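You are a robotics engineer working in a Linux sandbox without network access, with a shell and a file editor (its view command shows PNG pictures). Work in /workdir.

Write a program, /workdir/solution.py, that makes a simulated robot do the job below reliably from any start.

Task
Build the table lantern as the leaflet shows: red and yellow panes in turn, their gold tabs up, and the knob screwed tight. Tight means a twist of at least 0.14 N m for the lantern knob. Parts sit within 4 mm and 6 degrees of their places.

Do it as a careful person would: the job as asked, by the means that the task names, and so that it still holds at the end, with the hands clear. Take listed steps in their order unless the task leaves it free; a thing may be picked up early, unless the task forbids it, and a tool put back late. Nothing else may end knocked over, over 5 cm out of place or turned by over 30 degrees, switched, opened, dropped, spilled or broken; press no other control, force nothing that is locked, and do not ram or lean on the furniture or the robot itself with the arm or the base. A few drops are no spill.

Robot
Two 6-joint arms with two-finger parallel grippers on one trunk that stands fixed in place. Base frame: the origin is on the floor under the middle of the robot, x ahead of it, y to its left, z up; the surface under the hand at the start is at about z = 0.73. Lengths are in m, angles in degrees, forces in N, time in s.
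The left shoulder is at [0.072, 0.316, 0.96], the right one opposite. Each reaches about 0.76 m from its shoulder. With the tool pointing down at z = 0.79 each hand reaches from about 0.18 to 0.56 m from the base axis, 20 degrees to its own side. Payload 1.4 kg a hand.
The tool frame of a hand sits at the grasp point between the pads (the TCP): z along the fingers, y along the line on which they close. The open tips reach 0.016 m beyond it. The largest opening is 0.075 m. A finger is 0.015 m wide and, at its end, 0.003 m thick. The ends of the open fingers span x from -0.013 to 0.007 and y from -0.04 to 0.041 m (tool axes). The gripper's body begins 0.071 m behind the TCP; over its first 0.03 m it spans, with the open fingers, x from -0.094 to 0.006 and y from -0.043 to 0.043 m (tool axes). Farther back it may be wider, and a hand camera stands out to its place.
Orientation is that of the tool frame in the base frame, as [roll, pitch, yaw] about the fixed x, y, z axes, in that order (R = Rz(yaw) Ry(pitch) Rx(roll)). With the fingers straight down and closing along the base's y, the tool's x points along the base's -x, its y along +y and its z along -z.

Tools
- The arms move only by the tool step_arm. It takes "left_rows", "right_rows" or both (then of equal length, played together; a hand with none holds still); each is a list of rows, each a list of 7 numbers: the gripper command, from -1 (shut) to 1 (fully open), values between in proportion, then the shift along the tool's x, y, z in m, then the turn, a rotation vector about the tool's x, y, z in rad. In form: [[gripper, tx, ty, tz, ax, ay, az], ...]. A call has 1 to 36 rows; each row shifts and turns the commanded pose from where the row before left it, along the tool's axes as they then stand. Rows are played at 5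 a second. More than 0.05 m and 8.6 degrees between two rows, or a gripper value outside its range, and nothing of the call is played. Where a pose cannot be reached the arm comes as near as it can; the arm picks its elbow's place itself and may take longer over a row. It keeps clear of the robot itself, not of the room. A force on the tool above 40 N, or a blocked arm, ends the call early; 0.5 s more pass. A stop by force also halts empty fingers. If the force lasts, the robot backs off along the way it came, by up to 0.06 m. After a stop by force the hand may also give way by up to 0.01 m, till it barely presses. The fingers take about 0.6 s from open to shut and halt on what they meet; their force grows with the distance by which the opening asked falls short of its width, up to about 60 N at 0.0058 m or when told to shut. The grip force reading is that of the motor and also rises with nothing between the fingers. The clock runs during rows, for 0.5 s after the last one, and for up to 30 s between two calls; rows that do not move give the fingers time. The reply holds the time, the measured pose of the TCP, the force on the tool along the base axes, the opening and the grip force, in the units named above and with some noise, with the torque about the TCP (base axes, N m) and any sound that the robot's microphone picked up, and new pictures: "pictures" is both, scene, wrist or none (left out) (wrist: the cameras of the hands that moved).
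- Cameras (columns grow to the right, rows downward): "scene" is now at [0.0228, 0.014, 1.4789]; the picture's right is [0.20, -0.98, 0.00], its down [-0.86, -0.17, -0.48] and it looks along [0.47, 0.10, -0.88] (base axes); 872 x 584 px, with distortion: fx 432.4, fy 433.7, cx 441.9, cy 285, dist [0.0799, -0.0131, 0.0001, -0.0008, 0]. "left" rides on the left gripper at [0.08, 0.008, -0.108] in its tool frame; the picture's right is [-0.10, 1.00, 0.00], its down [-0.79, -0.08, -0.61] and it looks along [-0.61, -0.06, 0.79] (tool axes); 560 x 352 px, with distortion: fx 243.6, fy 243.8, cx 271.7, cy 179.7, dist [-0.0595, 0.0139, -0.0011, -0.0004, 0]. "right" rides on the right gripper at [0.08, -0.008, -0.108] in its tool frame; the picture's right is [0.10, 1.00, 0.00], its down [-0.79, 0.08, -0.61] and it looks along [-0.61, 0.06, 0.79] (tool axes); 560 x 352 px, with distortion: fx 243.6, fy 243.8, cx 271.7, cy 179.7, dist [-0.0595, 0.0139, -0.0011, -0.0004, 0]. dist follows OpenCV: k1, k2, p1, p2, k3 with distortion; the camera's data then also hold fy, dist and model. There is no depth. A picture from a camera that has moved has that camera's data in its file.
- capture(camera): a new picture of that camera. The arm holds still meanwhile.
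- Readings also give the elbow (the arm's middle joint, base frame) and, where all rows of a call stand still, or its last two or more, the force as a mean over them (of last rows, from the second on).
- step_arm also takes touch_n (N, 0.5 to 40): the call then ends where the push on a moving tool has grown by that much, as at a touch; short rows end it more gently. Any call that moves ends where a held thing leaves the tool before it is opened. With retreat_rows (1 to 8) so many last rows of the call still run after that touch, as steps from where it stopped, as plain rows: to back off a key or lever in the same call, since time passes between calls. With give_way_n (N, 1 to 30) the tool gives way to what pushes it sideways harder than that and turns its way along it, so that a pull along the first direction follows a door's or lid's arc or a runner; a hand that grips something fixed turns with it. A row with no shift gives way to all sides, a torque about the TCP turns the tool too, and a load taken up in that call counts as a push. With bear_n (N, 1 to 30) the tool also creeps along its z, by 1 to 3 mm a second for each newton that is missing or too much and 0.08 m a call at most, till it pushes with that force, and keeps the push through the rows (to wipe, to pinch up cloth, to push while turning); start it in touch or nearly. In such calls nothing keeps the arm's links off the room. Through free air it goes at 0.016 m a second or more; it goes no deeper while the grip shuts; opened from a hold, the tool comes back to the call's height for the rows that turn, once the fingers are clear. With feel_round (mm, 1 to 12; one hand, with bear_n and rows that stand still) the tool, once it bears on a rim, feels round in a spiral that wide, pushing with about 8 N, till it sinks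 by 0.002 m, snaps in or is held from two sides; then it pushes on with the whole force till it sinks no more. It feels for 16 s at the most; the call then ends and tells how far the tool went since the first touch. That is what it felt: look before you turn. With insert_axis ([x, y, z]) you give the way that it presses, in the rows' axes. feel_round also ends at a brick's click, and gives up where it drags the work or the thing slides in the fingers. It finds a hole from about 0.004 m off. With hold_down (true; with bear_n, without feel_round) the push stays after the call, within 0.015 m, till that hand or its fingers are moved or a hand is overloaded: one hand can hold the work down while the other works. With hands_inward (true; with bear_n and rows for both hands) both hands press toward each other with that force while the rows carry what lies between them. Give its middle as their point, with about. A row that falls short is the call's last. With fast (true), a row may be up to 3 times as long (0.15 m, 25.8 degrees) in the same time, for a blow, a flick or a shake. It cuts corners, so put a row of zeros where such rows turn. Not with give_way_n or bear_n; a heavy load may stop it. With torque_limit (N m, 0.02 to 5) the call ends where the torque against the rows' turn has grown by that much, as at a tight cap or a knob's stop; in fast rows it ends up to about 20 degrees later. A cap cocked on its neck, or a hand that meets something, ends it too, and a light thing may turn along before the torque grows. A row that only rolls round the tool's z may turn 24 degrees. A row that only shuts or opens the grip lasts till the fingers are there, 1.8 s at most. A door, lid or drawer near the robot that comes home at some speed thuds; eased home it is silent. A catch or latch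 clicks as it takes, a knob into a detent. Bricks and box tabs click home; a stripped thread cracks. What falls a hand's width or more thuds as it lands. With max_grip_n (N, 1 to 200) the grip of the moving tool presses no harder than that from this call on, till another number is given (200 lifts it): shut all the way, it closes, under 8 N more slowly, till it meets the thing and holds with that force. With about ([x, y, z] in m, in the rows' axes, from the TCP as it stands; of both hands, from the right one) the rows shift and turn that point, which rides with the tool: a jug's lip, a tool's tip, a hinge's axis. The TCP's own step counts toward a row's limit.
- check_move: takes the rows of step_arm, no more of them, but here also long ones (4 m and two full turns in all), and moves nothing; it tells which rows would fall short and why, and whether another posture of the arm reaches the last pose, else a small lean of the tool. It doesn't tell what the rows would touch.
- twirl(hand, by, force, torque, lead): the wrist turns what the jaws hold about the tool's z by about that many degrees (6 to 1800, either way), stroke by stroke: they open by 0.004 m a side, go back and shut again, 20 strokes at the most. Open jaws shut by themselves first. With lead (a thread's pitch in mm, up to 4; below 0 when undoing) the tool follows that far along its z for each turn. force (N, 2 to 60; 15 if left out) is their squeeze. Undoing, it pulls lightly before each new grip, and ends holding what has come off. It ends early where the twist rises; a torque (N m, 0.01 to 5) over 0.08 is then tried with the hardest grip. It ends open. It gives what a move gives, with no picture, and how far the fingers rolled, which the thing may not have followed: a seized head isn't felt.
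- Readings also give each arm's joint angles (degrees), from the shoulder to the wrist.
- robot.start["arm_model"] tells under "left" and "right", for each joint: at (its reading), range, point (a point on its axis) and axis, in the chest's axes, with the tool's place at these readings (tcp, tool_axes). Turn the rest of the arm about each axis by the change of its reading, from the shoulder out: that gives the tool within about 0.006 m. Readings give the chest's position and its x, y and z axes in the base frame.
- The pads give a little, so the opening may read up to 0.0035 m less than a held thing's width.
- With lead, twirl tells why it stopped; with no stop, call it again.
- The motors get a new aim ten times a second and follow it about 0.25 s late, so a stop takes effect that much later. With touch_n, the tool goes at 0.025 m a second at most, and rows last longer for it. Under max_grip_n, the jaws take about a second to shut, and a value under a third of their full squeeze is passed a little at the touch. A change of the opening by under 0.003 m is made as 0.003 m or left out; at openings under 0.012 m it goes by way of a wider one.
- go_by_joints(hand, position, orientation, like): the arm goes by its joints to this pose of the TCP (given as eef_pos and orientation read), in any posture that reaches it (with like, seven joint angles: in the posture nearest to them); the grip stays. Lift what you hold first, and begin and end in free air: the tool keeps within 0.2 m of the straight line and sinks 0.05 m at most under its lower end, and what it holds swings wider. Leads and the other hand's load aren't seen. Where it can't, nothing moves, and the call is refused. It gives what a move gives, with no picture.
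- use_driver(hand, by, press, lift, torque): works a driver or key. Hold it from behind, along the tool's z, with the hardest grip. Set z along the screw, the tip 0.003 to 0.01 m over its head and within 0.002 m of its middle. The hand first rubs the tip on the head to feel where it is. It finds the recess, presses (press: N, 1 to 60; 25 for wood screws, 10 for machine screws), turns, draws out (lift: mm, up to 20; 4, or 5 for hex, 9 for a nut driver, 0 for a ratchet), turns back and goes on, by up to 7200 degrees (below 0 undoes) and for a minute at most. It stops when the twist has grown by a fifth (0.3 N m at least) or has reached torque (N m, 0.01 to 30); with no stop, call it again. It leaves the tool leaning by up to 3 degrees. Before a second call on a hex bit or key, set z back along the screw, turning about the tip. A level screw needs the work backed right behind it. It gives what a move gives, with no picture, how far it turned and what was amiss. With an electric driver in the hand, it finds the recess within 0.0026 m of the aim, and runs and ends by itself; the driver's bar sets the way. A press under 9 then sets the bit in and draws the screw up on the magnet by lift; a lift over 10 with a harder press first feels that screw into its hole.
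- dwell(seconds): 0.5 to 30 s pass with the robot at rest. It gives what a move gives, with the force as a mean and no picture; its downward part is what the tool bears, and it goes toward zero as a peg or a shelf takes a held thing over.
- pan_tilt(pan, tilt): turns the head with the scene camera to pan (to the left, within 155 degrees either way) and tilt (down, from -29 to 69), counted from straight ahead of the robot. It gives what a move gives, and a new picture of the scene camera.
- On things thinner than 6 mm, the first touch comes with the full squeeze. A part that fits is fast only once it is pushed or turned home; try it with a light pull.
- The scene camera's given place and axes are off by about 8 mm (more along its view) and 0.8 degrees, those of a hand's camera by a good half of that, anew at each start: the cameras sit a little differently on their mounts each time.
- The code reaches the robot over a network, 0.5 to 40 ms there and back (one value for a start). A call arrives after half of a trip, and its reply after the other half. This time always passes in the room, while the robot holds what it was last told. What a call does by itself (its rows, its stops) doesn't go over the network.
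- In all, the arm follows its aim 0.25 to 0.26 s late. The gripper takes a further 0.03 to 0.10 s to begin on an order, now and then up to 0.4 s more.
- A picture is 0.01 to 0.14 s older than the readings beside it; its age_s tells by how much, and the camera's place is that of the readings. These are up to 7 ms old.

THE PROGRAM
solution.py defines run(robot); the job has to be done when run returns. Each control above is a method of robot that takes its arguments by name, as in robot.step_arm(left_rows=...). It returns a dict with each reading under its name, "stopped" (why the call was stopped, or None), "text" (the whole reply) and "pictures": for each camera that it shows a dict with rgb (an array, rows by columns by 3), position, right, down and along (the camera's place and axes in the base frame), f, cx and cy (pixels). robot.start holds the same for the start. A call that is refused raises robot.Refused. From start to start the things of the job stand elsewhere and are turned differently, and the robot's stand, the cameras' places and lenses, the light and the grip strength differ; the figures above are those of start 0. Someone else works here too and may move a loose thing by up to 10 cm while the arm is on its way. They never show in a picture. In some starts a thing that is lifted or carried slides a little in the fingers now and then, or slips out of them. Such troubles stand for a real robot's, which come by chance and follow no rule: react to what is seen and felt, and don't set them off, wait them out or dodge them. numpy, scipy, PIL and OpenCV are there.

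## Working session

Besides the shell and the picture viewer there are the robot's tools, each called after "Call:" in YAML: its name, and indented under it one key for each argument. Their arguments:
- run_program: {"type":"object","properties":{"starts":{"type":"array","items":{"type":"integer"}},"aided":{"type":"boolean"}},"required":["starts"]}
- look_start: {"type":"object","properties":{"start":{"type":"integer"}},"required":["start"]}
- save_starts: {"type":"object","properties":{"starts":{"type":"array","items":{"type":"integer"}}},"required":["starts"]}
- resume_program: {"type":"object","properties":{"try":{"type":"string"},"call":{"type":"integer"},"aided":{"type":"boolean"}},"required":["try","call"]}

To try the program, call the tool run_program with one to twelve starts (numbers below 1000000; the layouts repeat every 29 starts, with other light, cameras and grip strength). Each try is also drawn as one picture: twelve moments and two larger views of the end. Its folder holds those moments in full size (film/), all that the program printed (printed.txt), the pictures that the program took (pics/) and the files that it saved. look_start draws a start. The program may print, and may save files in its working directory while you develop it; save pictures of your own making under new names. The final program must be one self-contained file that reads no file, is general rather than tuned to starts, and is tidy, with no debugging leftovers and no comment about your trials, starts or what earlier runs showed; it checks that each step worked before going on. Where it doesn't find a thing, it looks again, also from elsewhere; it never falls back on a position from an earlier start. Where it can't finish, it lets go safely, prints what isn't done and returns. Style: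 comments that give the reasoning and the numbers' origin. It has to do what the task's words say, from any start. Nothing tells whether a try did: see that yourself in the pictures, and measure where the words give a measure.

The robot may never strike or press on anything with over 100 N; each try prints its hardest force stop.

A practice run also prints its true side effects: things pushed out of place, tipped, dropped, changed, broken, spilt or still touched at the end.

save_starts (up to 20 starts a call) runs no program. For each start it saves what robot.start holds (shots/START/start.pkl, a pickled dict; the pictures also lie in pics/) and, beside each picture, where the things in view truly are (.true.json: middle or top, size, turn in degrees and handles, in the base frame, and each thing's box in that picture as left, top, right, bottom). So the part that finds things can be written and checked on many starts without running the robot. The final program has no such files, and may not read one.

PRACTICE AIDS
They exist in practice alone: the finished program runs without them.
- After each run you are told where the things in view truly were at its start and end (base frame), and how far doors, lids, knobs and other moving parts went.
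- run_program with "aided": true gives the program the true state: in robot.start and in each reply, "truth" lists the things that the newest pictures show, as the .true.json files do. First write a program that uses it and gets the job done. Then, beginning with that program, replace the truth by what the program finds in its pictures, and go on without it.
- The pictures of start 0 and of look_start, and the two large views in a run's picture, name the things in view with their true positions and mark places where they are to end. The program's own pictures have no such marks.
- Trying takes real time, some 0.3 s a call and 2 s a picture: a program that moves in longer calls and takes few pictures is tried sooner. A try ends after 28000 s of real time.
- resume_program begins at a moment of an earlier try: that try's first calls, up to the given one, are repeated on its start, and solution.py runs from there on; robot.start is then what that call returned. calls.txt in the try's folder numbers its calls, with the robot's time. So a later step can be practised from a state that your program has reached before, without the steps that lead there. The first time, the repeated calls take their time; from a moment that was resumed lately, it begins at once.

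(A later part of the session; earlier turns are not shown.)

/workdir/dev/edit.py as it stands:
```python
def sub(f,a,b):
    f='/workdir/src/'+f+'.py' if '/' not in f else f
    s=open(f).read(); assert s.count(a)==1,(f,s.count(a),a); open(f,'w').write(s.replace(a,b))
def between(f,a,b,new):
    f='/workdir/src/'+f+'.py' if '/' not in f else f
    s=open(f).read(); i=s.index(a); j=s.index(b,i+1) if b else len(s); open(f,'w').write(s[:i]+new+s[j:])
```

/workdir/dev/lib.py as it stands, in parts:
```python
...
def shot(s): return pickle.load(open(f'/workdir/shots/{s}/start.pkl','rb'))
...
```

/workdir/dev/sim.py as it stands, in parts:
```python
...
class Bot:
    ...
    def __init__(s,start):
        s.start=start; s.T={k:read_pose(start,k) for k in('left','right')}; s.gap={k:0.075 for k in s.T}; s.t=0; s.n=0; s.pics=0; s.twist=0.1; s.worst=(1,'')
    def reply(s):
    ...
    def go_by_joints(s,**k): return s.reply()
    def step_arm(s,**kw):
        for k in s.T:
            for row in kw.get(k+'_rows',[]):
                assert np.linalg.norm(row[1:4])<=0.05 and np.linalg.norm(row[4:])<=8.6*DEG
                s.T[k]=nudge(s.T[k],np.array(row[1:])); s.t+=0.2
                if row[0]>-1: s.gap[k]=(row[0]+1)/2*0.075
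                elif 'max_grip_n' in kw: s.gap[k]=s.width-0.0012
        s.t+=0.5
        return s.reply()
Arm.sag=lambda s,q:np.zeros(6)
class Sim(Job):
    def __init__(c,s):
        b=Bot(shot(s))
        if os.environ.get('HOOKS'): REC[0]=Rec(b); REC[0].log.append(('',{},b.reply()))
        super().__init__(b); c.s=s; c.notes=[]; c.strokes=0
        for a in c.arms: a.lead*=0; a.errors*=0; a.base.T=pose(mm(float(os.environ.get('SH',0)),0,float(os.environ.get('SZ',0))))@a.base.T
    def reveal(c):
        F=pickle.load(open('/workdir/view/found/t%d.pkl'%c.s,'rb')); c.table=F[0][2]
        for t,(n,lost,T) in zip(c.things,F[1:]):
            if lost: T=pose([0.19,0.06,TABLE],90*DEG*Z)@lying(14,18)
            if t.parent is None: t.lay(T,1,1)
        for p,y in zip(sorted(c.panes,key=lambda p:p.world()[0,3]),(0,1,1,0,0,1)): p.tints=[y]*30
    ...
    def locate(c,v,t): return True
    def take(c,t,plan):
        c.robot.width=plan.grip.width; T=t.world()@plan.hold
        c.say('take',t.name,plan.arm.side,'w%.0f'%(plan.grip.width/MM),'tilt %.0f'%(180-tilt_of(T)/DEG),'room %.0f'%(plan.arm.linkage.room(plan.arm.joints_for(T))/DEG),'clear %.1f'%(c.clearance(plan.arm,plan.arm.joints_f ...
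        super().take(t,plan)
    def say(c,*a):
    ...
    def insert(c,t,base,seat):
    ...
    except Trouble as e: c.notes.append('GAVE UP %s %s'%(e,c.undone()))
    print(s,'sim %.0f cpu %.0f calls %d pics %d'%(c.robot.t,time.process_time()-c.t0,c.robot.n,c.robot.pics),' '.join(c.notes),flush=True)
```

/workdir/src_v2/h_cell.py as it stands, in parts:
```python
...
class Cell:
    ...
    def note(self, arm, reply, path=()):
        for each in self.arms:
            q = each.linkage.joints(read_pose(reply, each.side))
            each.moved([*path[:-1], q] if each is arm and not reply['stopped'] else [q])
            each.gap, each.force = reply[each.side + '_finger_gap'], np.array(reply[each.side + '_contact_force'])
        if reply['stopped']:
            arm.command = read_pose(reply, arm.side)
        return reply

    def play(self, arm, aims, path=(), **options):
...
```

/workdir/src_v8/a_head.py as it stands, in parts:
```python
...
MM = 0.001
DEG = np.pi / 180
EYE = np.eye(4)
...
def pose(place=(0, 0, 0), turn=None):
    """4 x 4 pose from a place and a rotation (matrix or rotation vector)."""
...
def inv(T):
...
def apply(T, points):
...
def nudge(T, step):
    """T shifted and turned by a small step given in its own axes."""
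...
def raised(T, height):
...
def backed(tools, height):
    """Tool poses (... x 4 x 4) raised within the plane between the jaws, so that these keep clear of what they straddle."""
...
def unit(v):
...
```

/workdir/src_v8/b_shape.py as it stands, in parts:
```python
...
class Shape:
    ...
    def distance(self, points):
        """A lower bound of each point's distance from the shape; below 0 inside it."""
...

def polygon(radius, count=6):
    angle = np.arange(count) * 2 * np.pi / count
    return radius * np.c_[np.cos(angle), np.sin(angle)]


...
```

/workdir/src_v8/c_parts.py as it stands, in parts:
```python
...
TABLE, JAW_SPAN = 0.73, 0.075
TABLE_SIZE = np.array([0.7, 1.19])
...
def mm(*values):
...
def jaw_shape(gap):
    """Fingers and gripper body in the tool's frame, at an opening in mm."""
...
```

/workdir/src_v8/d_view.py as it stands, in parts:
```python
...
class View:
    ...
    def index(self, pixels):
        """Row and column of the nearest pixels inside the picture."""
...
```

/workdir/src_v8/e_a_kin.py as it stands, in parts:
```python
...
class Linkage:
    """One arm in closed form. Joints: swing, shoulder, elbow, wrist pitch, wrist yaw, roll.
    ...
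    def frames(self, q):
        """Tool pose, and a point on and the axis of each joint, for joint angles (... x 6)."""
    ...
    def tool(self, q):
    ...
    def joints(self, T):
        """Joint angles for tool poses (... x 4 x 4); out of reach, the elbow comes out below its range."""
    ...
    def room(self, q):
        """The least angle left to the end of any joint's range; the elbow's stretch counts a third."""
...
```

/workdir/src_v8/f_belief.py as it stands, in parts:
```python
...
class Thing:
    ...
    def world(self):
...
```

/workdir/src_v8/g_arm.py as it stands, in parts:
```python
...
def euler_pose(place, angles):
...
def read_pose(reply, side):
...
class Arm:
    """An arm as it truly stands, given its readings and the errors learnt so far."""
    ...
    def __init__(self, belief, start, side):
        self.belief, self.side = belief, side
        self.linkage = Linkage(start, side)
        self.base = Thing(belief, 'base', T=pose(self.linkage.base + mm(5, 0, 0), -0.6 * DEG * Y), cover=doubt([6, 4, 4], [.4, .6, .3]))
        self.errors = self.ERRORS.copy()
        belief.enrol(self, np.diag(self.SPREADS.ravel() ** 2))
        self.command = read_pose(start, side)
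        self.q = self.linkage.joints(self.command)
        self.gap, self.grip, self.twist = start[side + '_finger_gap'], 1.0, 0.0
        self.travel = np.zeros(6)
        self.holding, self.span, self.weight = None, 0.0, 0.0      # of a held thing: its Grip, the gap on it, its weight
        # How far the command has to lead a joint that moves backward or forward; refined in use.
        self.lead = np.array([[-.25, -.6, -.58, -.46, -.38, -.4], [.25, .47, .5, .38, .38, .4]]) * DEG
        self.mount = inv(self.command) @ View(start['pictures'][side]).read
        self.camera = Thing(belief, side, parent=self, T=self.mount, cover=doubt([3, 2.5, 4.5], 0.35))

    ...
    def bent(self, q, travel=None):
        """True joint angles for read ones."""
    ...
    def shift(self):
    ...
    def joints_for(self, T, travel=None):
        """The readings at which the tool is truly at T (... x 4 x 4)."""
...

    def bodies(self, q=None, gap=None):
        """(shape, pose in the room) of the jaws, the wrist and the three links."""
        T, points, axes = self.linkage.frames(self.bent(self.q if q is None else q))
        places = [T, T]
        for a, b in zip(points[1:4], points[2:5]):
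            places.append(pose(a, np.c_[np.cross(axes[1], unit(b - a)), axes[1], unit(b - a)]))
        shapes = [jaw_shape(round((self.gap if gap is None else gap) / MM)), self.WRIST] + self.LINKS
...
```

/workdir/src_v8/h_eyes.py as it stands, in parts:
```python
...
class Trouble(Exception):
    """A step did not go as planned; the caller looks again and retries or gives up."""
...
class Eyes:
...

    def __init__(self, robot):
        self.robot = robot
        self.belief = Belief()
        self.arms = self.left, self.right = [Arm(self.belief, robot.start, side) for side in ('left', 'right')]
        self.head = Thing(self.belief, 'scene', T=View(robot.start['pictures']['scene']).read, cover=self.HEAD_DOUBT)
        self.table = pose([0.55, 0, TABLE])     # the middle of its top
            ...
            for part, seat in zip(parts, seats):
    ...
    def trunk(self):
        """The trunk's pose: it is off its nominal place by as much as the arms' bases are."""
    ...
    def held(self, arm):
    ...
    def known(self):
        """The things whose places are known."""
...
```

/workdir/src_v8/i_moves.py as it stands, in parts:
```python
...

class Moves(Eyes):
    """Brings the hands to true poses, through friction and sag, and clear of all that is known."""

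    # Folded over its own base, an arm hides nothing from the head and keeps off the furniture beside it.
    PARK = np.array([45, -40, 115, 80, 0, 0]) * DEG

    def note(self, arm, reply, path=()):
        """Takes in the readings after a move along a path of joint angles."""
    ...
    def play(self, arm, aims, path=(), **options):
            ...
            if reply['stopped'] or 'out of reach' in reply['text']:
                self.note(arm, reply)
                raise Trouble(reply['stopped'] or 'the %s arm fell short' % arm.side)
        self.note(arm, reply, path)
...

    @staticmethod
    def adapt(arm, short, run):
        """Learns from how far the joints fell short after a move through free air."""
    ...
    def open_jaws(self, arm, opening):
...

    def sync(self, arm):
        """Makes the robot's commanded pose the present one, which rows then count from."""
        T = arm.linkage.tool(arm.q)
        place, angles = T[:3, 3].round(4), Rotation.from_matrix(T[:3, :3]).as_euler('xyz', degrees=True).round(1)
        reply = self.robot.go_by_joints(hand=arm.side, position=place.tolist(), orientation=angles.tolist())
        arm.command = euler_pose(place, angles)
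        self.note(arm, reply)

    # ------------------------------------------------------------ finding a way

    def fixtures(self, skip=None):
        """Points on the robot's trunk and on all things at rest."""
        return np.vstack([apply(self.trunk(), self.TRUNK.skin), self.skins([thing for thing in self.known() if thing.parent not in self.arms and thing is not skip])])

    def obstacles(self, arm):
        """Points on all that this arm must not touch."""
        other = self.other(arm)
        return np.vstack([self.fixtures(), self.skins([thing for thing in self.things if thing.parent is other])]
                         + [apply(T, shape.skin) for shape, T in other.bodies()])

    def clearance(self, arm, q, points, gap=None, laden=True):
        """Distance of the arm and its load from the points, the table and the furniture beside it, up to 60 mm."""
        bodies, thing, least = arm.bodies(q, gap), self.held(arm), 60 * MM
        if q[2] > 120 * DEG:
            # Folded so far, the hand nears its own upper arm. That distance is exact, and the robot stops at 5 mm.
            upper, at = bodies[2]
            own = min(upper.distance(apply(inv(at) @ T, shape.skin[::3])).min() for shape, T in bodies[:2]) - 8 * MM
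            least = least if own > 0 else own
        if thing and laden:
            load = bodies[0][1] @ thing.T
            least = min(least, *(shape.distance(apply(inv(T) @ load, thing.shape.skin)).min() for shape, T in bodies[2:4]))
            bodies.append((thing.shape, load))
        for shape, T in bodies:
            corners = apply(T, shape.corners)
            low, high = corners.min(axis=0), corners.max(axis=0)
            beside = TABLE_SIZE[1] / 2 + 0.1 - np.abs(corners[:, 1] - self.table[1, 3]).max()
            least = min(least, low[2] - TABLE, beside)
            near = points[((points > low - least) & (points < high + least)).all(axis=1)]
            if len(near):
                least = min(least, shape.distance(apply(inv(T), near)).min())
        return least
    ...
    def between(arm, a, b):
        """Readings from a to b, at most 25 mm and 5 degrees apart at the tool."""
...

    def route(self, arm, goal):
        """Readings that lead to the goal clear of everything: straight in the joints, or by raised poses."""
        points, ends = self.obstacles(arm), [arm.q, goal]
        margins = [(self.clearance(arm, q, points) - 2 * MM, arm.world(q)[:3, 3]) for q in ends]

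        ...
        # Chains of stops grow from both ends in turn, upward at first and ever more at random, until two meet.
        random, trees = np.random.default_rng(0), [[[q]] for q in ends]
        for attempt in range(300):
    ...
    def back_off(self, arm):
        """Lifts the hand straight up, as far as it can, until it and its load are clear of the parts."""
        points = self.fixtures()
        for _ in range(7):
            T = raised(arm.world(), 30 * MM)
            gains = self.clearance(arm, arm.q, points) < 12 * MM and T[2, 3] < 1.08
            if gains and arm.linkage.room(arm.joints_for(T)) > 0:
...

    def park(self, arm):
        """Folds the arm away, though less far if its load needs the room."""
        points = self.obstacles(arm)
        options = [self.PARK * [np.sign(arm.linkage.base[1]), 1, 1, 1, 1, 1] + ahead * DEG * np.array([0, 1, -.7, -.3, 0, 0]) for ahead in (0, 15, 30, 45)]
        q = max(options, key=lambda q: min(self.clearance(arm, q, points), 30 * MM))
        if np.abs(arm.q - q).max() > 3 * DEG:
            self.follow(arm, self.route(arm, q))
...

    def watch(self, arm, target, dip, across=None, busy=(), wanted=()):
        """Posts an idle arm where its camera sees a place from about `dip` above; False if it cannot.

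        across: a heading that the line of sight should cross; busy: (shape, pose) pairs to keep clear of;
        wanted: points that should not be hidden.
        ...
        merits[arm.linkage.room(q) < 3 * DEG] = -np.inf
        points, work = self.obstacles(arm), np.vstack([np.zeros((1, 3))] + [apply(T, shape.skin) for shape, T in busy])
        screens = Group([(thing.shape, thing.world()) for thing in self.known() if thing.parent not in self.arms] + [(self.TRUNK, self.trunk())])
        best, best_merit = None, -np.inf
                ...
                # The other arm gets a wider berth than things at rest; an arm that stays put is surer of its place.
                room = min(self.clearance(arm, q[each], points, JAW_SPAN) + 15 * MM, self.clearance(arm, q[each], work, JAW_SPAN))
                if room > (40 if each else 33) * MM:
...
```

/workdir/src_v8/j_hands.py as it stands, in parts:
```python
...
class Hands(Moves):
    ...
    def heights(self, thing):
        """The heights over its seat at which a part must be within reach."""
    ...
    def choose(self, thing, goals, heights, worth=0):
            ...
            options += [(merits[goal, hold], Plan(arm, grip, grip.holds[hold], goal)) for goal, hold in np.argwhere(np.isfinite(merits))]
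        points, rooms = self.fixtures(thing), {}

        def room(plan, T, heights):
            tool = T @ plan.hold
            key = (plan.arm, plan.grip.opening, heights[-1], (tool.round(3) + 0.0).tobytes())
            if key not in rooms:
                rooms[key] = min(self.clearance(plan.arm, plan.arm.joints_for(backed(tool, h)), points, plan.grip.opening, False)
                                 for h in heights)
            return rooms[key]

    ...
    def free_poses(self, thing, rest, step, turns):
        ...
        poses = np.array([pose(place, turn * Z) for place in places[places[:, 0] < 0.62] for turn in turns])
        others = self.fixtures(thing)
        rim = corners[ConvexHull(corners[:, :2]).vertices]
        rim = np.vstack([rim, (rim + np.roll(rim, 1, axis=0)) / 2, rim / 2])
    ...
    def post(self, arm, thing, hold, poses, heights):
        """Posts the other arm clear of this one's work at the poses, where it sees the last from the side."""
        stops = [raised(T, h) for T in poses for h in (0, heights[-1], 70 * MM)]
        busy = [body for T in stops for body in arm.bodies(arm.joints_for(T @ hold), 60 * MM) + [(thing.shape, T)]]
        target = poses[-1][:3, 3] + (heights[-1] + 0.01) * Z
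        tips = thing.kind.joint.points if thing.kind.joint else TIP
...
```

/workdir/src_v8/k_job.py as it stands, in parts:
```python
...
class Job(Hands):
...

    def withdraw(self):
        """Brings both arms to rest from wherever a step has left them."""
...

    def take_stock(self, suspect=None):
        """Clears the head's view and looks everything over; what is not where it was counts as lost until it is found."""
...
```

```bash
cd /workdir/dev && cat > /tmp/e1.py <<'EOF'
from edit import *
sub('b_shape','''def polygon(radius, count=6):''','''def nearest(bodies, points, least):
    """The distance between (shape, pose) pairs and points, up to `least`."""
    for shape, T in bodies:
        corners = apply(T, shape.corners)
        near = points[((points > corners.min(axis=0) - least) & (points < corners.max(axis=0) + least)).all(axis=1)]
        if len(near):
            least = min(least, shape.distance(apply(inv(T), near)).min())
    return least


def polygon(radius, count=6):''')
between('g_arm','    def bodies(self','\0' if 0 else None,'''    def bodies(self, q=None, gap=None, as_read=False):
        """(shape, pose) of the jaws, the wrist and the three links: in the room, or where the readings put them."""
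        q = self.q if q is None else q
        T, points, axes = self.linkage.frames(q if as_read else self.bent(q))
        places = [T, T]
        for a, b in zip(points[1:4], points[2:5]):
            places.append(pose(a, np.c_[np.cross(axes[1], unit(b - a)), axes[1], unit(b - a)]))
        shapes = [jaw_shape(round((self.gap if gap is None else gap) / MM)), self.WRIST] + self.LINKS
        return list(zip(shapes, places if as_read else self.shift() @ places))
''')
sub('i_moves','''class Moves(Eyes):''','''class Obstacles:
    """Points to keep clear of: where they truly are, and for the robot's own parts also where its readings put them."""

    def __init__(self):
        self.true = self.as_read = np.zeros((1, 3))

    def add(self, bodies, as_read=()):
        """Takes in (shape, pose) pairs."""
        self.true = np.vstack([self.true] + [apply(T, shape.skin) for shape, T in bodies])
        self.as_read = np.vstack([self.as_read] + [apply(T, shape.skin) for shape, T in as_read])

    def add_arm(self, arm, q, gap=None):
        self.add(arm.bodies(q, gap), arm.bodies(q, gap, as_read=True))


class Moves(Eyes):''')
sub('i_moves','''                self.note(arm, reply)
                raise Trouble(reply['stopped']''','''                arm.command = read_pose(reply, arm.side)
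                self.note(arm, reply)
                raise Trouble(reply['stopped']''')
between('i_moves','    def sync(self','    @staticmethod\n    def between','''    def sync(self, arm):
        """Makes the robot's commanded pose the present one, which rows then count from; False if it refuses."""
        T = arm.linkage.tool(arm.q)
        place, angles = T[:3, 3].round(4), Rotation.from_matrix(T[:3, :3]).as_euler('xyz', degrees=True).round(1)
        try:
            reply = self.robot.go_by_joints(hand=arm.side, position=place.tolist(), orientation=angles.tolist())
        except self.robot.Refused:
            return False
        arm.command = euler_pose(place, angles)
        self.note(arm, reply)
        return True

    # ------------------------------------------------------------ finding a way

    def fixtures(self, skip=None):
        """The robot's trunk and all things at rest."""
        fixed = Obstacles()
        fixed.add([(self.TRUNK, self.trunk())], [(self.TRUNK, EYE)])
        fixed.add([(thing.shape, thing.world()) for thing in self.known() if thing.parent not in self.arms and thing is not skip])
        return fixed

    def obstacles(self, arm):
        """All that this arm must not touch."""
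        other, obstacles = self.other(arm), self.fixtures()
        obstacles.add_arm(other, other.q)
        obstacles.add([(thing.shape, thing.world()) for thing in self.things if thing.parent is other])
        return obstacles

    def clearance(self, arm, q, obstacles, gap=None, laden=True):
        """Distance of the arm and its load from the obstacles, the table and the furniture beside it, up to 60 mm."""
        bodies, as_read, thing = arm.bodies(q, gap), arm.bodies(q, gap, as_read=True), self.held(arm)
        # The robot guards its own parts by its readings, errors and all, and stops some 4 mm short of them.
        # That distance is known exactly, so it counts double.
        least = 2 * (nearest(as_read, obstacles.as_read, 34 * MM) - 4 * MM)
        for jaws, wrist, upper, *_ in (bodies, as_read) if q[2] > 120 * DEG else ():
            # Folded so far, the hand nears its own upper arm.
            own = nearest([upper], np.vstack([apply(T, shape.skin[::3]) for shape, T in (jaws, wrist)]), 10 * MM) - 6 * MM
            least = least if own > 0 else min(least, own)
        if thing and laden:
            load = bodies[0][1] @ thing.T
            least = nearest(bodies[2:4], apply(load, thing.shape.skin), least)
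            bodies.append((thing.shape, load))
        corners = np.vstack([apply(T, shape.corners) for shape, T in bodies])
        beside = TABLE_SIZE[1] / 2 + 0.1 - np.abs(corners[:, 1] - self.table[1, 3]).max()
        return nearest(bodies, obstacles.true, min(least, corners[:, 2].min() - TABLE, beside))

''')
s=open('/workdir/src/i_moves.py').read()
a=s.index('    def route(self'); 
t=s[a:]
t=t.replace('points, ends = self.obstacles(arm)','obstacles, ends = self.obstacles(arm)').replace('self.clearance(arm, q, points)','self.clearance(arm, q, obstacles)')
t=t.replace('random, trees = np.random.default_rng(0), [[[q]] for q in ends]','random, trees = self.random, [[[q]] for q in ends]')
t=t.replace('points = self.fixtures()','fixed = self.fixtures()').replace('self.clearance(arm, arm.q, points)','self.clearance(arm, arm.q, fixed)').replace('points = self.obstacles(arm)\n','obstacles = self.obstacles(arm)\n')
open('/workdir/src/i_moves.py','w').write(s[:a]+t)
sub('i_moves','''    def note(self, arm''','''    def __init__(self, robot):
        super().__init__(robot)
        self.random = np.random.default_rng(0)

    def note(self, arm''')
sub('i_moves','across=None, busy=(), wanted=()):','across=None, busy=None, wanted=()):')
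sub('i_moves','busy: (shape, pose) pairs to keep clear of;','busy: the room that the other arm will need;')
sub('i_moves','''        points, work = self.obstacles(arm), np.vstack([np.zeros((1, 3))] + [apply(T, shape.skin) for shape, T in busy])
''','''        obstacles, busy = self.obstacles(arm), busy or Obstacles()
''')
sub('i_moves','self.clearance(arm, q[each], points, JAW_SPAN) + 15 * MM, self.clearance(arm, q[each], work, JAW_SPAN))','self.clearance(arm, q[each], obstacles, JAW_SPAN) + 15 * MM, self.clearance(arm, q[each], busy, JAW_SPAN))')
sub('j_hands','points, rooms = self.fixtures(thing), {}','fixed, rooms = self.fixtures(thing), {}')
sub('j_hands','backed(tool, h)), points, plan','backed(tool, h)), fixed, plan')
sub('j_hands','others = self.fixtures(thing)\n','others = self.fixtures(thing).true\n')
sub('j_hands','''        stops = [raised(T, h) for T in poses for h in (0, heights[-1], 70 * MM)]
        busy = [body for T in stops for body in arm.bodies(arm.joints_for(T @ hold), 60 * MM) + [(thing.shape, T)]]
''','''        busy = Obstacles()
        for T in [raised(T, h) for T in poses for h in (0, heights[-1], 70 * MM)]:
            busy.add_arm(arm, arm.joints_for(T @ hold), 60 * MM)
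            busy.add([(thing.shape, T)])
''')
between('k_job','    def withdraw(self','    def take_stock','''    def retreat(self, arm):
        """Brings an arm to rest from wherever a step has left it."""
        synced = self.sync(arm)
        if arm.grip == -1 and not self.held(arm):
            self.open_jaws(arm, min(arm.gap + 12 * MM, JAW_SPAN))
        self.back_off(arm)
        self.park(arm)
        if not synced:
            self.sync(arm)

    def withdraw(self):
        """Brings both arms to rest: first the one nearer the middle, unless the other bars its way."""
        first, second = sorted(self.arms, key=lambda arm: abs(arm.world()[1, 3]))
        try:
            self.retreat(first)
        except Trouble:
            self.retreat(second)
            second = first
        self.retreat(second)

''')
EOF
python3 /tmp/e1.py && cd .. && ./build.sh && grep -n "points" src/i_moves.py | sed -n 1,40p; cat dev/lib.py
```

```text
Traceback (most recent call last):
  File "/tmp/e1.py", line 1, in <module>
    from edit import *
ModuleNotFoundError: No module named 'edit'
cat: dev/lib.py: No such file or directory
```

```bash
cd /workdir/dev && PYTHONPATH=. python3 /tmp/e1.py && cd .. && ./build.sh && grep -n "points" src/i_moves.py | sed -n 1,40p; cat /workdir/dev/lib.py
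```

```text
2354 solution.py
100:    def settle(self, arm, T, points, tolerance, slack=Z):
101:        """Corrects until points that ride on the tool stand where pose T would put them, less exactly along `slack`.
106:        weights, damping, extra = np.eye(3) - 0.7 * np.outer(slack, slack), 0.06 ** 2 * len(points), np.zeros(6)
108:            now = apply(arm.world(), points)
109:            miss = ((apply(T, points) - now) @ weights).ravel()
260:        wanted: points that should not be hidden.
import sys,pickle,glob,json,os,time
sys.path.insert(0,'/workdir/dev')
SRC=sorted(glob.glob('/workdir/src/*.py'))
for f in SRC: exec(compile(open(f).read(),f,'exec'))
from mont import mont
np.set_printoptions(precision=4,suppress=True,linewidth=190)
def draw(view,items,box=None,s=2,gamma=0.7,flip=False,hiders=(),skin=()):
    img=(255*view.rgb**gamma).astype('uint8')[...,::-1]
    x0,y0,x1,y1=box if box is not None else (0,0,view.width,view.height); x0=max(int(x0),0);y0=max(int(y0),0);x1=int(x1);y1=int(y1)
    img=cv2.resize(img[y0:y1,x0:x1],None,fx=s,fy=s,interpolation=cv2.INTER_CUBIC)
    def dots(P,c):
        for u in (view.project(P)-[x0,y0]+0.5)*s-0.5: cv2.circle(img,(int(round(u[0]*8)),int(round(u[1]*8))),7 if s>2 else 3,c,-1,cv2.LINE_AA,3)
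    for i,(sh,T) in enumerate(items):
        p,t=visible_edges(view,sh,T,[(a,b,-0.0003) for j,(a,b) in enumerate(items) if j!=i]+list(hiders))
        dots(apply(T,p),[(0,255,0),(255,255,0),(255,0,255)][i%3])
    for sh,T in skin:
        P=apply(T,sh.skin); dots(P[P[:,2]>0.03],(0,255,255))
    return img[::-1,::-1].copy() if flip else img
def shot(s): return pickle.load(open(f'/workdir/shots/{s}/start.pkl','rb'))
def shot_truth(s): return json.load(open(glob.glob(f'/workdir/shots/{s}/pics/*scene.true.json')[0]))['things']
```

```bash
cd /workdir/dev && python3 - <<'EOF'
from edit import *
f='/workdir/dev/sim.py'
sub(f,"""                s.T[k]=nudge(s.T[k],np.array(row[1:])); s.t+=0.2
""","""                s.T[k]=nudge(s.T[k],np.array(row[1:])); s.t+=0.2
                if GUARD:
                    a=s.job.arms[k=='right']; o=s.job.other(a)
                    if getattr(s,'oq',None) is not o.q: s.oq=o.q; s.op=np.vstack([apply(T,sh.skin) for sh,T in o.bodies(as_read=True)])
                    B=a.bodies(a.linkage.joints(s.T[k]),as_read=True)
                    s.low=np.minimum(s.low,[nearest(B,s.op,0.06),nearest(B,s.job.TRUNK.skin,0.06)])
""")
sub(f,"s.worst=(1,'')","s.low=np.ones(2)")
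sub(f,"V=int(","GUARD=int(os.environ.get('GUARD',0)); ERR=int(os.environ.get('ERR',0))\nV=int(")
sub(f,"c.notes=[]; c.strokes=0\n","c.notes=[]; c.strokes=0; b.job=c; rng=np.random.default_rng(s+1000*ERR)\n")
sub(f,"    def reveal(c):","""        for a in c.arms if ERR else []:
            a.errors[:2]=(Arm.ERRORS+Arm.SPREADS*rng.normal(size=(5,6)))[:2]; a.base.T=pose(mm(6,4,4)*rng.normal(size=3))@a.base.T
    def reveal(c):""")
sub(f,"print(s,'sim","print(s,(c.robot.low/MM).round(),'sim")
sub(f,"    def take(c,t,plan):","    def take(c,t,plan,*a):")
sub(f,"super().take(t,plan)","super().take(t,plan,*a)")
EOF
cd ..; export OMP_NUM_THREADS=1 OPENBLAS_NUM_THREADS=1
(GUARD=1 ERR=1 python3 dev/sim.py 21 6 0 > /tmp/s1.txt 2>&1 &) ; GUARD=1 ERR=2 python3 dev/sim.py 21 6 13 > /tmp/s2.txt 2>&1; sleep 20; cat /tmp/s1.txt /tmp/s2.txt
```

```text
21 [16.  9.] sim 768 cpu 60 calls 342 pics 254 foot[445  81] conv 8.6 caR25/16 poL25/18 poL25/20 poL25/25 poL25/29 poL25/33 poL25/35 crL20/27 paL50/17 paL30/18 paL30/18 paL35/14 paL25/18 paL40/13 roR40/16 knR50/22 screwL 17
6 [20.  6.] sim 822 cpu 111 calls 361 pics 262 foot[354 145] conv 13.6 [knob->[ 279 -114]] caR25/18 poL5/19 poL5/23 poL25/33 poL25/38 poL25/39 poL25/39 crL20/35 paL25/16 paL25/16 paL20/16 paL20/17 paL25/14 paL25/19 roR35/15 knR90/27 screwL 18
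0 [16. 26.] sim 749 cpu 70 calls 342 pics 254 foot[391  89] conv 12.8 caR30/23 poL25/23 poL25/26 poL25/28 poL25/34 poL25/36 poL25/38 crR20/18 paL20/16 paL25/23 paL25/16 paL25/16 paL35/16 paL35/15 roR40/19 knR50/24 screwL 17
21 [22. 14.] sim 766 cpu 58 calls 344 pics 254 foot[445  81] conv 6.9 caR25/15 poL25/16 poL25/18 poL25/24 poL25/27 poL25/32 poL25/34 crL20/25 paL50/15 paL30/17 paL30/18 paL40/16 paL25/19 paL45/16 roR40/16 knR50/21 screwL 17
6 [-4.  6.] sim 813 cpu 121 calls 363 pics 262 foot[354 145] conv 13.0 [knob->[ 276 -120]] caR25/18 (blind) poR45/25 poL5/24 poL25/34 poL25/39 poL25/39 poL25/36 crL20/36 paL25/18 paL25/18 paL20/17 paL20/19 paL25/16 paL25/19 roR40/18 knR90/28 screwL 18
13 [22. 25.] sim 746 cpu 62 calls 347 pics 262 foot[465 -54] conv -10.0 best 5.8 of 579 [foot->[392  -6]] caR30/31 poL25/15 poL25/17 poL25/23 poL25/27 poL25/32 poL25/33 crR20/26 paL30/16 paL50/14 paL40/15 paL45/15 paL50/19 paL40/26 roR25/18 knR65/37 screwR 17
```

```bash
cd /workdir/dev && python3 - <<'EOF'
from edit import *
f='/workdir/dev/sim.py'
sub(f,"""                    s.low=np.minimum(s.low,[nearest(B,s.op,0.06),nearest(B,s.job.TRUNK.skin,0.06)])
""","""                    d=[nearest(B,s.op,0.06),nearest(B,s.job.TRUNK.skin,0.06)]; s.low=np.minimum(s.low,d)
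                    if V and min(d)<0.008: print('      GUARD',k,(np.array(d)/MM).round(),[f.name for f in traceback.extract_stack()[-9:-2]],(a.linkage.joints(s.T[k])/DEG).round(),(o.q/DEG).round())
""")
EOF
cd ..; export OMP_NUM_THREADS=1 OPENBLAS_NUM_THREADS=1
V=1 GUARD=1 ERR=2 python3 dev/sim.py 6 2>&1 | cut -c1-220 | head -70
```

```text
     11s cpu   1   watch left True [-30.   4. 114.  47.   2.  -3.] d 0.28
     18s cpu   2   watch left True [ 24.   8. 112.  54. -21. -84.] d 0.28
     29s cpu   3   watch right True [ 53.  26.  76.  56.  -9. -18.] d 0.33
     36s cpu   3   watch right True [ 50.   5. 108.  70.  11. 113.] d 0.28
     51s cpu   4   watch left True [-57.   5. 121.  55.  13. 106.] d 0.28
     57s cpu  34   watch right True [ -3.  -9. 136.  55. -42. -91.] d 0.28
     57s cpu  34 take knob left w17 tilt 35 room 31 clear 1.6
     74s cpu  34   put down [ 0.276  -0.1198  0.744 ]
     89s cpu  36   watch left True [ 14. -25. 142.  46.  41.  65.] d 0.33
     89s cpu  36 take candle right w38 tilt 25 room 40 clear 33.9
    107s cpu  37   insert room 18 clear 26.0
    118s cpu  46   watch left False [ 14. -25. 142.  46.  41.  65.] d 0.40
    124s cpu  46 take post right w10 tilt 45 room 12 clear 2.5
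      GUARD right [ 5. 27.] ['attempt', 'add_one', 'fetch', 'take', 'take', 'travel', 'follow'] [79. 58. 29. 45. -2.  1.] [ 45. -25. 105.  75.   0.   0.]
      GUARD right [ 5. 27.] ['attempt', 'add_one', 'fetch', 'take', 'take', 'travel', 'follow'] [79. 58. 29. 45. -2.  1.] [ 45. -25. 105.  75.   0.   0.]
      GUARD right [ 5. 27.] ['attempt', 'add_one', 'fetch', 'take', 'take', 'travel', 'follow'] [79. 58. 29. 45. -2.  1.] [ 45. -25. 105.  75.   0.   0.]
      GUARD right [ 6. 27.] ['add_one', 'fetch', 'take', 'take', 'line', 'trace', 'follow'] [79. 56. 34. 42. -2.  1.] [ 45. -25. 105.  75.   0.   0.]
      GUARD right [ 2. 27.] ['add_one', 'fetch', 'take', 'take', 'line', 'trace', 'follow'] [79. 55. 38. 39. -2.  1.] [ 45. -25. 105.  75.   0.   0.]
      GUARD right [ 3. 27.] ['add_one', 'fetch', 'take', 'take', 'line', 'trace', 'follow'] [79. 55. 41. 36. -2.  1.] [ 45. -25. 105.  75.   0.   0.]
      GUARD right [ 1. 26.] ['add_one', 'fetch', 'take', 'take', 'line', 'trace', 'follow'] [79. 55. 43. 34. -2.  1.] [ 45. -25. 105.  75.   0.   0.]
      GUARD right [-0. 26.] ['add_one', 'fetch', 'take', 'take', 'line', 'trace', 'follow'] [79. 54. 46. 32. -2.  1.] [ 45. -25. 105.  75.   0.   0.]
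      GUARD right [-0. 26.] ['add_one', 'fetch', 'take', 'take', 'line', 'trace', 'follow'] [79. 54. 46. 32. -2.  1.] [ 45. -25. 105.  75.   0.   0.]
      GUARD right [-0. 34.] ['add_one', 'fetch', 'take', 'take', 'line', 'trace', 'follow'] [79. 54. 47. 31. -2.  1.] [ 45. -25. 105.  75.   0.   0.]
      GUARD right [-0. 31.] ['add_one', 'fetch', 'take', 'take', 'line', 'trace', 'follow'] [79. 54. 48. 30. -2.  1.] [ 45. -25. 105.  75.   0.   0.]
      GUARD right [-2. 28.] ['add_one', 'fetch', 'take', 'take', 'line', 'trace', 'follow'] [79. 54. 49. 29. -2.  1.] [ 45. -25. 105.  75.   0.   0.]
      GUARD right [-4. 25.] ['add_one', 'fetch', 'take', 'take', 'line', 'trace', 'follow'] [79. 54. 49. 28. -2.  1.] [ 45. -25. 105.  75.   0.   0.]
      GUARD right [-3. 22.] ['add_one', 'fetch', 'take', 'take', 'line', 'trace', 'follow'] [79. 54. 50. 27. -2.  1.] [ 45. -25. 105.  75.   0.   0.]
      GUARD right [-4. 19.] ['add_one', 'fetch', 'take', 'take', 'line', 'trace', 'follow'] [80. 55. 51. 26. -2.  1.] [ 45. -25. 105.  75.   0.   0.]
      GUARD right [-4. 19.] ['add_one', 'fetch', 'take', 'take', 'line', 'trace', 'follow'] [80. 55. 51. 26. -2.  1.] [ 45. -25. 105.  75.   0.   0.]
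      GUARD right [-4. 19.] ['attempt', 'add_one', 'fetch', 'take', 'take', 'relax', 'follow'] [80. 55. 51. 26. -2.  1.] [ 45. -25. 105.  75.   0.   0.]
      GUARD right [-4. 19.] ['attempt', 'add_one', 'fetch', 'take', 'take', 'relax', 'follow'] [80. 55. 51. 26. -2.  1.] [ 45. -25. 105.  75.   0.   0.]
      GUARD right [-4. 19.] ['attempt', 'add_one', 'fetch', 'take', 'take', 'shut_jaws', 'shut_jaws'] [80. 55. 51. 26. -2.  1.] [ 45. -25. 105.  75.   0.   0.]
      GUARD right [-4. 19.] ['attempt', 'add_one', 'fetch', 'take', 'take', 'shut_jaws', 'shut_jaws'] [80. 55. 51. 26. -2.  1.] [ 45. -25. 105.  75.   0.   0.]
      GUARD right [-4. 19.] ['attempt', 'add_one', 'fetch', 'take', 'take', 'shut_jaws', 'shut_jaws'] [80. 55. 51. 26. -2.  1.] [ 45. -25. 105.  75.   0.   0.]
      GUARD right [-4. 22.] ['add_one', 'fetch', 'take', 'take', 'line', 'trace', 'follow'] [80. 55. 50. 27. -2.  1.] [ 45. -25. 105.  75.   0.   0.]
      GUARD right [-4. 24.] ['add_one', 'fetch', 'take', 'take', 'line', 'trace', 'follow'] [79. 54. 50. 28. -3.  1.] [ 45. -25. 105.  75.   0.   0.]
      GUARD right [-3. 27.] ['add_one', 'fetch', 'take', 'take', 'line', 'trace', 'follow'] [80. 54. 49. 29. -2.  1.] [ 45. -25. 105.  75.   0.   0.]
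      GUARD right [-1. 30.] ['add_one', 'fetch', 'take', 'take', 'line', 'trace', 'follow'] [80. 54. 48. 30. -3.  1.] [ 45. -25. 105.  75.   0.   0.]
      GUARD right [-1. 32.] ['add_one', 'fetch', 'take', 'take', 'line', 'trace', 'follow'] [80. 54. 47. 31. -2.  1.] [ 45. -25. 105.  75.   0.   0.]
      GUARD right [-1. 35.] ['add_one', 'fetch', 'take', 'take', 'line', 'trace', 'follow'] [80. 54. 46. 32. -2.  1.] [ 45. -25. 105.  75.   0.   0.]
      GUARD right [-1. 26.] ['add_one', 'fetch', 'take', 'take', 'line', 'trace', 'follow'] [80. 54. 45. 32. -2.  1.] [ 45. -25. 105.  75.   0.   0.]
      GUARD right [-1. 26.] ['add_one', 'fetch', 'take', 'take', 'line', 'trace', 'follow'] [80. 54. 44. 33. -2.  1.] [ 45. -25. 105.  75.   0.   0.]
      GUARD right [ 1. 26.] ['add_one', 'fetch', 'take', 'take', 'line', 'trace', 'follow'] [80. 55. 43. 34. -2.  1.] [ 45. -25. 105.  75.   0.   0.]
      GUARD right [ 2. 26.] ['add_one', 'fetch', 'take', 'take', 'line', 'trace', 'follow'] [80. 55. 42. 35. -2.  1.] [ 45. -25. 105.  75.   0.   0.]
      GUARD right [ 2. 27.] ['add_one', 'fetch', 'take', 'take', 'line', 'trace', 'follow'] [80. 55. 41. 36. -2.  1.] [ 45. -25. 105.  75.   0.   0.]
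      GUARD right [ 2. 26.] ['add_one', 'fetch', 'take', 'take', 'line', 'trace', 'follow'] [80. 55. 39. 37. -2.  1.] [ 45. -25. 105.  75.   0.   0.]
      GUARD right [ 2. 26.] ['add_one', 'fetch', 'take', 'take', 'line', 'trace', 'follow'] [80. 55. 38. 39. -3.  1.] [ 45. -25. 105.  75.   0.   0.]
      GUARD right [ 3. 26.] ['add_one', 'fetch', 'take', 'take', 'line', 'trace', 'follow'] [80. 56. 37. 40. -2.  1.] [ 45. -25. 105.  75.   0.   0.]
      GUARD right [ 5. 27.] ['add_one', 'fetch', 'take', 'take', 'line', 'trace', 'follow'] [80. 56. 35. 41. -2.  1.] [ 45. -25. 105.  75.   0.   0.]
      GUARD right [ 5. 27.] ['add_one', 'fetch', 'take', 'take', 'line', 'trace', 'follow'] [80. 56. 33. 42. -2.  1.] [ 45. -25. 105.  75.   0.   0.]
      GUARD right [ 6. 27.] ['add_one', 'fetch', 'take', 'take', 'line', 'trace', 'follow'] [79. 57. 32. 44. -2.  1.] [ 45. -25. 105.  75.   0.   0.]
      GUARD right [ 5. 27.] ['add_one', 'fetch', 'take', 'take', 'line', 'trace', 'follow'] [79. 57. 30. 45. -2.  1.] [ 45. -25. 105.  75.   0.   0.]
      GUARD right [ 5. 27.] ['add_one', 'fetch', 'take', 'take', 'line', 'trace', 'follow'] [79. 57. 30. 45. -2.  1.] [ 45. -25. 105.  75.   0.   0.]
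    150s cpu  51   watch left True [ -2. -11. 134.  30.  36.  47.] d 0.33
    150s cpu  51   insert room 25 clear 25.2
    162s cpu  54   watch right True [ 61.   5. 111.  21.  10.  15.] d 0.38
    162s cpu  54 take post left w10 tilt 5 room 30 clear 8.8
    185s cpu  59   insert room 24 clear 33.0
    196s cpu  60   watch right True [ 73.  -9. 128.  25.  26.  37.] d 0.33
    196s cpu  60 take post left w16 tilt 25 room 23 clear 15.1
    218s cpu  62   insert room 34 clear 37.3
    241s cpu  71   watch right True [ 24.  30.  82.  56. -52. -74.] d 0.43
    241s cpu  71 take post left w16 tilt 25 room 26 clear 11.4
    268s cpu  73   insert room 39 clear 32.2
    284s cpu  74   watch right True [ 34.   3. 150. -21. -48. -32.] d 0.28
    284s cpu  74 take post left w16 tilt 25 room 32 clear 10.9
    303s cpu  75   insert room 39 clear 11.8
    318s cpu  76   watch right True [ 31.  13. 110.  36. -50. -63.] d 0.38
    318s cpu  76 take post left w16 tilt 25 room 34 clear 48.5
    335s cpu  77   insert room 36 clear 23.2
```

```bash
cd /workdir; export OMP_NUM_THREADS=1 OPENBLAS_NUM_THREADS=1; cat > /tmp/t1.py <<'EOF'
import sys; sys.path.insert(0,'/workdir/dev')
from sim import *
for s in (6,0,13):
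  c=Sim(s); c.reveal()
  for arm in c.arms:
    for ahead in (0,15,30,45):
        q=c.PARK*[np.sign(arm.linkage.base[1]),1,1,1,1,1]+ahead*DEG*np.array([0,1,-.7,-.3,0,0])
        B=arm.bodies(q,as_read=True)
        print(s,arm.side,ahead,'clear %.0f'%(c.clearance(arm,q,c.fixtures())/MM),[round(nearest([b],c.TRUNK.skin,0.2)/MM) for b in B])
EOF
ERR=2 python3 /tmp/t1.py; grep -n "def trunk_shape" -A22 src/c_parts.py; grep -n "def link_shape" -A16 src/c_parts.py
```

```text
6 left 0 clear 29 [120, 200, 26, 58, 200]
6 left 15 clear 33 [134, 200, 30, 84, 200]
6 left 30 clear 44 [176, 200, 41, 138, 200]
6 left 45 clear 40 [200, 200, 46, 200, 200]
6 right 0 clear 23 [120, 200, 26, 58, 200]
6 right 15 clear 27 [134, 200, 30, 84, 200]
6 right 30 clear 0 [176, 200, 41, 138, 200]
6 right 45 clear -53 [200, 200, 46, 200, 200]
0 left 0 clear 24 [120, 200, 26, 58, 200]
0 left 15 clear 28 [135, 200, 30, 83, 200]
0 left 30 clear 39 [176, 200, 41, 138, 200]
0 left 45 clear 43 [200, 200, 46, 200, 200]
0 right 0 clear 28 [120, 200, 26, 58, 200]
0 right 15 clear 32 [135, 200, 30, 83, 200]
0 right 30 clear 43 [176, 200, 41, 138, 200]
0 right 45 clear -3 [200, 200, 46, 200, 200]
13 left 0 clear 23 [120, 200, 26, 58, 200]
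13 left 15 clear 27 [134, 200, 30, 83, 200]
13 left 30 clear 37 [176, 200, 41, 138, 200]
13 left 45 clear -6 [200, 200, 46, 200, 200]
13 right 0 clear 29 [120, 200, 26, 58, 200]
13 right 15 clear 33 [135, 200, 30, 83, 200]
13 right 30 clear 43 [176, 200, 41, 138, 200]
13 right 45 clear 51 [200, 200, 46, 200, 200]
191:def trunk_shape():
192-    """The robot's own platform and the pole of its head, in the room's frame."""
193-    shape = Shape()
194-    for y in np.arange(-387, 388, 86):
195-        shape.prism(rectangle(130 * MM, 86 * MM), 0.77, 0.872, pose(mm(97, y, 0)), edges=False)
196-    for z in np.arange(0.87, 1.5, 0.1):
197-        shape.prism(polygon(36 * MM, 8), z, z + 0.1, pose(mm(-55, 0, 0)), edges=False)
198-    return shape
184:def link_shape(length, near, far):
185-    """A link along z; it stands out by `near` on the inside of the arm's bend and by `far` outside."""
186-    shape = Shape()
187-    shape.solid(mm(*[(x, y, z) for x in (near, -far) for y in (-38, 38) for z in (-35, length + 35)]))
188-    return shape
189-
190-
191-def trunk_shape():
192-    """The robot's own platform and the pole of its head, in the room's frame."""
193-    shape = Shape()
194-    for y in np.arange(-387, 388, 86):
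195-        shape.prism(rectangle(130 * MM, 86 * MM), 0.77, 0.872, pose(mm(97, y, 0)), edges=False)
196-    for z in np.arange(0.87, 1.5, 0.1):
197-        shape.prism(polygon(36 * MM, 8), z, z + 0.1, pose(mm(-55, 0, 0)), edges=False)
198-    return shape
```

```bash
cd /workdir; export OMP_NUM_THREADS=1 OPENBLAS_NUM_THREADS=1; cat > /tmp/t2.py <<'EOF'
import sys; sys.path.insert(0,'/workdir/dev')
from lib import *
for run in sorted(glob.glob('/workdir/runs/03[46]_*')):
    try: log=pickle.load(open(run+'/log.pkl','rb'))
    except Exception as e: continue
    out=[]
    L={s:Linkage(shot(0),s) for s in('left','right')}
    for k,kw,r in log[1:]:
        if k=='pan_tilt' or r is log[-1][2]:
            out.append([(L[s].joints(read_pose(r,s))[1]/DEG).round() for s in L])
    print(os.path.basename(run),np.array(out).tolist())
EOF
python3 /tmp/t2.py
```

```text
034_start29 [[-25.0, -25.0], [-25.0, -25.0]]
034_start30 [[-25.0, -25.0], [-25.0, -10.0]]
034_start31 [[-25.0, -25.0], [-25.0, -10.0]]
034_start32 [[-25.0, -25.0], [-10.0, -25.0]]
034_start34 [[-25.0, -25.0], [-25.0, -10.0]]
034_start37 [[-25.0, -25.0], [-10.0, -25.0]]
034_start39 [[-25.0, -25.0], [-25.0, -25.0]]
034_start40 [[-25.0, -25.0], [-10.0, -25.0]]
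034_start41 [[-25.0, -25.0], [-25.0, -25.0]]
034_start44 [[-25.0, -25.0], [-10.0, -25.0]]
034_start93 [[-25.0, -25.0], [-9.0, -25.0]]
036_start45 [[-25.0, -25.0], [-25.0, -10.0]]
036_start49 [[-25.0, -25.0], [-11.0, -25.0]]
036_start50 [[-25.0, -25.0], [53.0, -10.0]]
036_start51 [[-25.0, -25.0], [-25.0, -25.0]]
036_start52 [[-25.0, -25.0], [-25.0, -25.0]]
036_start53 [[-25.0, -25.0], [-10.0, -25.0]]
036_start55 [[-25.0, -25.0], [-25.0, -10.0]]
036_start56 [[-25.0, -25.0], [-25.0, -25.0]]
036_start57 [[-25.0, -25.0], [-25.0, -25.0]]
036_start58 [[-25.0, -25.0], [-25.0, -25.0]]
036_start65 [[-25.0, -25.0], [-10.0, -25.0]]
036_start68 [[-25.0, -25.0], [-25.0, -25.0]]
```

```bash
cd /workdir/dev && python3 - <<'EOF'
from edit import *
sub('i_moves','''    # Folded over its own base, an arm hides nothing from the head and keeps off the furniture beside it.
    PARK = np.array([45, -40, 115, 80, 0, 0]) * DEG

''','')
between('i_moves','    def park(self','        if np.abs(arm.q - q).max() > 3 * DEG','''    def park(self, arm):
        """Folds the arm away, more or less far if it or its load needs the room."""
        obstacles = self.obstacles(arm)
        options = [arm.berth + ahead * DEG * np.array([0, 1, -.7, -.3, 0, 0]) for ahead in (0, -15, 15, 30)]
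        q = max(options, key=lambda q: min(self.clearance(arm, q, obstacles), 25 * MM))
''')
sub('g_arm','''        self.mount = inv''','''        # Folded over its own base, an arm hides nothing from the head and keeps off the furniture beside it.
        self.berth = np.array([45 * np.sign(self.linkage.base[1]), -25, 105, 75, 0, 0]) * DEG
        self.mount = inv''')
sub('j_hands','''        fixed, rooms = self.fixtures(thing), {}
''','''        obstacles, rooms = {arm: self.fixtures(thing) for arm in self.arms}, {}
        for arm in self.arms:
            obstacles[self.other(arm)].add_arm(arm, arm.berth)
''')
sub('j_hands','''            tool = T @ plan.hold
            key = (plan.arm, plan.grip.opening, heights[-1], (tool.round(3) + 0.0).tobytes())
            if key not in rooms:
                rooms[key] = min(self.clearance(plan.arm, plan.arm.joints_for(backed(tool, h)), fixed, plan.grip.opening, False)
                                 for h in heights)
''','''            arm, opening, tool = plan.arm, plan.grip.opening, T @ plan.hold
            key = (arm, opening, heights[-1], (tool.round(3) + 0.0).tobytes())
            if key not in rooms:
                rooms[key] = min(self.clearance(arm, arm.joints_for(backed(tool, h)), obstacles[arm], opening, False) for h in heights)
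''')
EOF
cd ..; export OMP_NUM_THREADS=1 OPENBLAS_NUM_THREADS=1
(GUARD=1 ERR=1 python3 dev/sim.py 0 1 2 3 4 5 6 7 8 9 10 11 12 13 14 > /tmp/s1.txt 2>&1 &) ; GUARD=1 ERR=2 python3 dev/sim.py 6 15 16 17 18 19 20 21 22 23 24 25 26 27 28 > /tmp/s2.txt 2>&1 &
sleep 560; cat /tmp/s1.txt /tmp/s2.txt
```

```text
0 [16. 26.] sim 750 cpu 74 calls 343 pics 254 foot[391  89] conv 12.8 caR30/23 poL25/23 poL25/26 poL25/28 poL25/34 poL25/36 poL25/38 crR20/18 paL20/16 paL25/23 paL25/16 paL25/16 paL35/16 paL35/15 roR40/19 knR50/24 screwL 17
1 [17. 14.] sim 752 cpu 60 calls 343 pics 254 foot[413  37] conv 8.9 caR25/25 poL25/18 poL25/20 poL25/25 poL25/29 poL25/33 poL25/35 crR20/22 paL25/15 paL50/17 paL35/14 paL45/18 paL40/16 paL40/28 roR30/17 knR60/20 screwL 17
2 [17. 23.] sim 762 cpu 68 calls 344 pics 254 foot[444  37] conv 4.5 caR40/29 poL30/17 poL25/19 poL25/19 poL25/29 poL25/29 poL25/33 crR20/19 paL35/15 paL50/17 paL35/16 paL30/17 paL50/16 paL50/26 roR35/18 knR45/13 screwL 14
3 [18. 20.] sim 778 cpu 78 calls 345 pics 254 foot[357  25] conv 13.2 caR25/29 poL25/23 poL25/25 poL25/29 poL25/33 poL25/36 poL25/38 crR20/24 paL35/15 paL30/17 paL25/18 paL25/18 paL30/18 paL35/14 roR25/19 knR45/17 screwL 17
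4 [14. 10.] sim 765 cpu 65 calls 350 pics 262 foot[423 -53] conv -10.0 best 14.0 of 473 [foot->[385 -11]] caR30/32 poL25/16 poL25/17 poL25/25 poL25/26 poL25/33 poL25/34 crR20/28 paR50/28 paL50/14 paL40/14 paL25/14 paL25/14 paL25/20 roR25/21 knR45/16 screwR 17
5 [19. 12.] sim 748 cpu 64 calls 339 pics 254 foot[375  40] conv 12.7 caR25/27 poL25/22 poL25/23 poL25/28 poL25/31 poL25/35 poL25/37 crR20/25 paL40/18 paL40/15 paL30/14 paL25/18 paL25/14 paL25/19 roR25/17 knR45/20 screwL 17
6 [20.  6.] sim 821 cpu 123 calls 361 pics 262 foot[354 145] conv 13.6 [knob->[ 279 -114]] caR25/18 poL5/19 poL5/23 poL25/33 poL25/38 poL25/39 poL25/39 crL20/35 paL25/16 paL25/16 paL20/16 paL20/17 paL25/14 paL25/19 roR35/15 knR90/27 screwL 18
Trouble: no hand can handle the post where it is
Trouble: no hand can handle the post where it is
Trouble: no hand can handle the post where it is
Trouble: no hand can handle the post where it is
Trouble: no hand can handle the post where it is
6 [16.  9.] sim 328 cpu 120 calls 142 pics 112 foot[354 145] conv 13.0 [knob->[ 276 -120]] caR25/18 poL5/20 poL25/33 poL25/34 poL25/39 poL25/39 GAVE UP a step failed five times ['fit 1 x post', 'fit 1 x crown', 'fit 6 x pane', 'fit 1 x roof', 'fit 1 x knob', 'screw the knob tight']
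15 [19. 26.] sim 766 cpu 68 calls 352 pics 262 foot[352 121] conv 2.6 best 10.4 of 292 [foot->[357 118]] caR35/27 poL25/28 poL25/30 poL25/32 poL25/37 poL25/39 poL25/39 crL20/34 paL25/15 paL25/17 paL30/17 paL30/18 paL40/22 paL50/23 roR35/17 knR75/36 screwL 17
16 [22. 26.] sim 743 cpu 67 calls 342 pics 254 foot[403  32] conv 7.6 caR25/25 poL25/18 poL25/20 poL25/26 poL25/28 poL25/34 poL25/35 crR20/23 paL30/19 paL35/13 paL45/13 paL25/15 paL40/14 paL25/19 roR35/21 knR60/33 screwL 17
17 [18.  6.] sim 765 cpu 69 calls 344 pics 254 foot[357  70] conv 13.1 caR25/26 poL25/26 poL25/27 poL25/31 poL25/33 poL25/38 poL25/39 crR20/24 paL35/20 paL25/15 paL30/18 paL40/18 paL25/15 paL30/14 roR35/22 (blind) (blind) knR55/18 screwL 17
18 [27. 26.] sim 786 cpu 81 calls 357 pics 262 foot[497  -6] conv -10.0 best 12.2 of 958 [foot->[437  36]] caR25/23 poL25/16 poL25/17 poL25/25 poL25/26 poL25/33 poL25/33 crR20/20 paL50/17 paL30/17 paL30/17 paL45/16 paL25/17 paL45/16 roR40/23 knR55/29 screwL 14
19 [24. 13.] sim 804 cpu 81 calls 359 pics 262 foot[405 -30] conv -3.0 best 12.2 of 326 [foot->[388 -23]] caR25/31 poL25/16 (blind) poR25/32 poL25/25 poL25/26 poL25/33 poL25/33 crR20/28 paL50/17 paL30/17 paL30/17 paL45/16 paL25/16 paL45/15 roR40/28 knR45/19 screwR 12
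20 [26. 22.] sim 774 cpu 68 calls 356 pics 262 foot[361 -39] conv 2.8 best 14.3 of 528 [foot->[365 -25]] caR25/32 poL25/16 poL25/17 poL25/25 poL25/26 poL25/33 poL25/33 crR20/29 paL30/17 paL40/13 paL50/13 paL30/17 paL45/16 paL25/15 roR25/22 knR45/18 screwR 16
```

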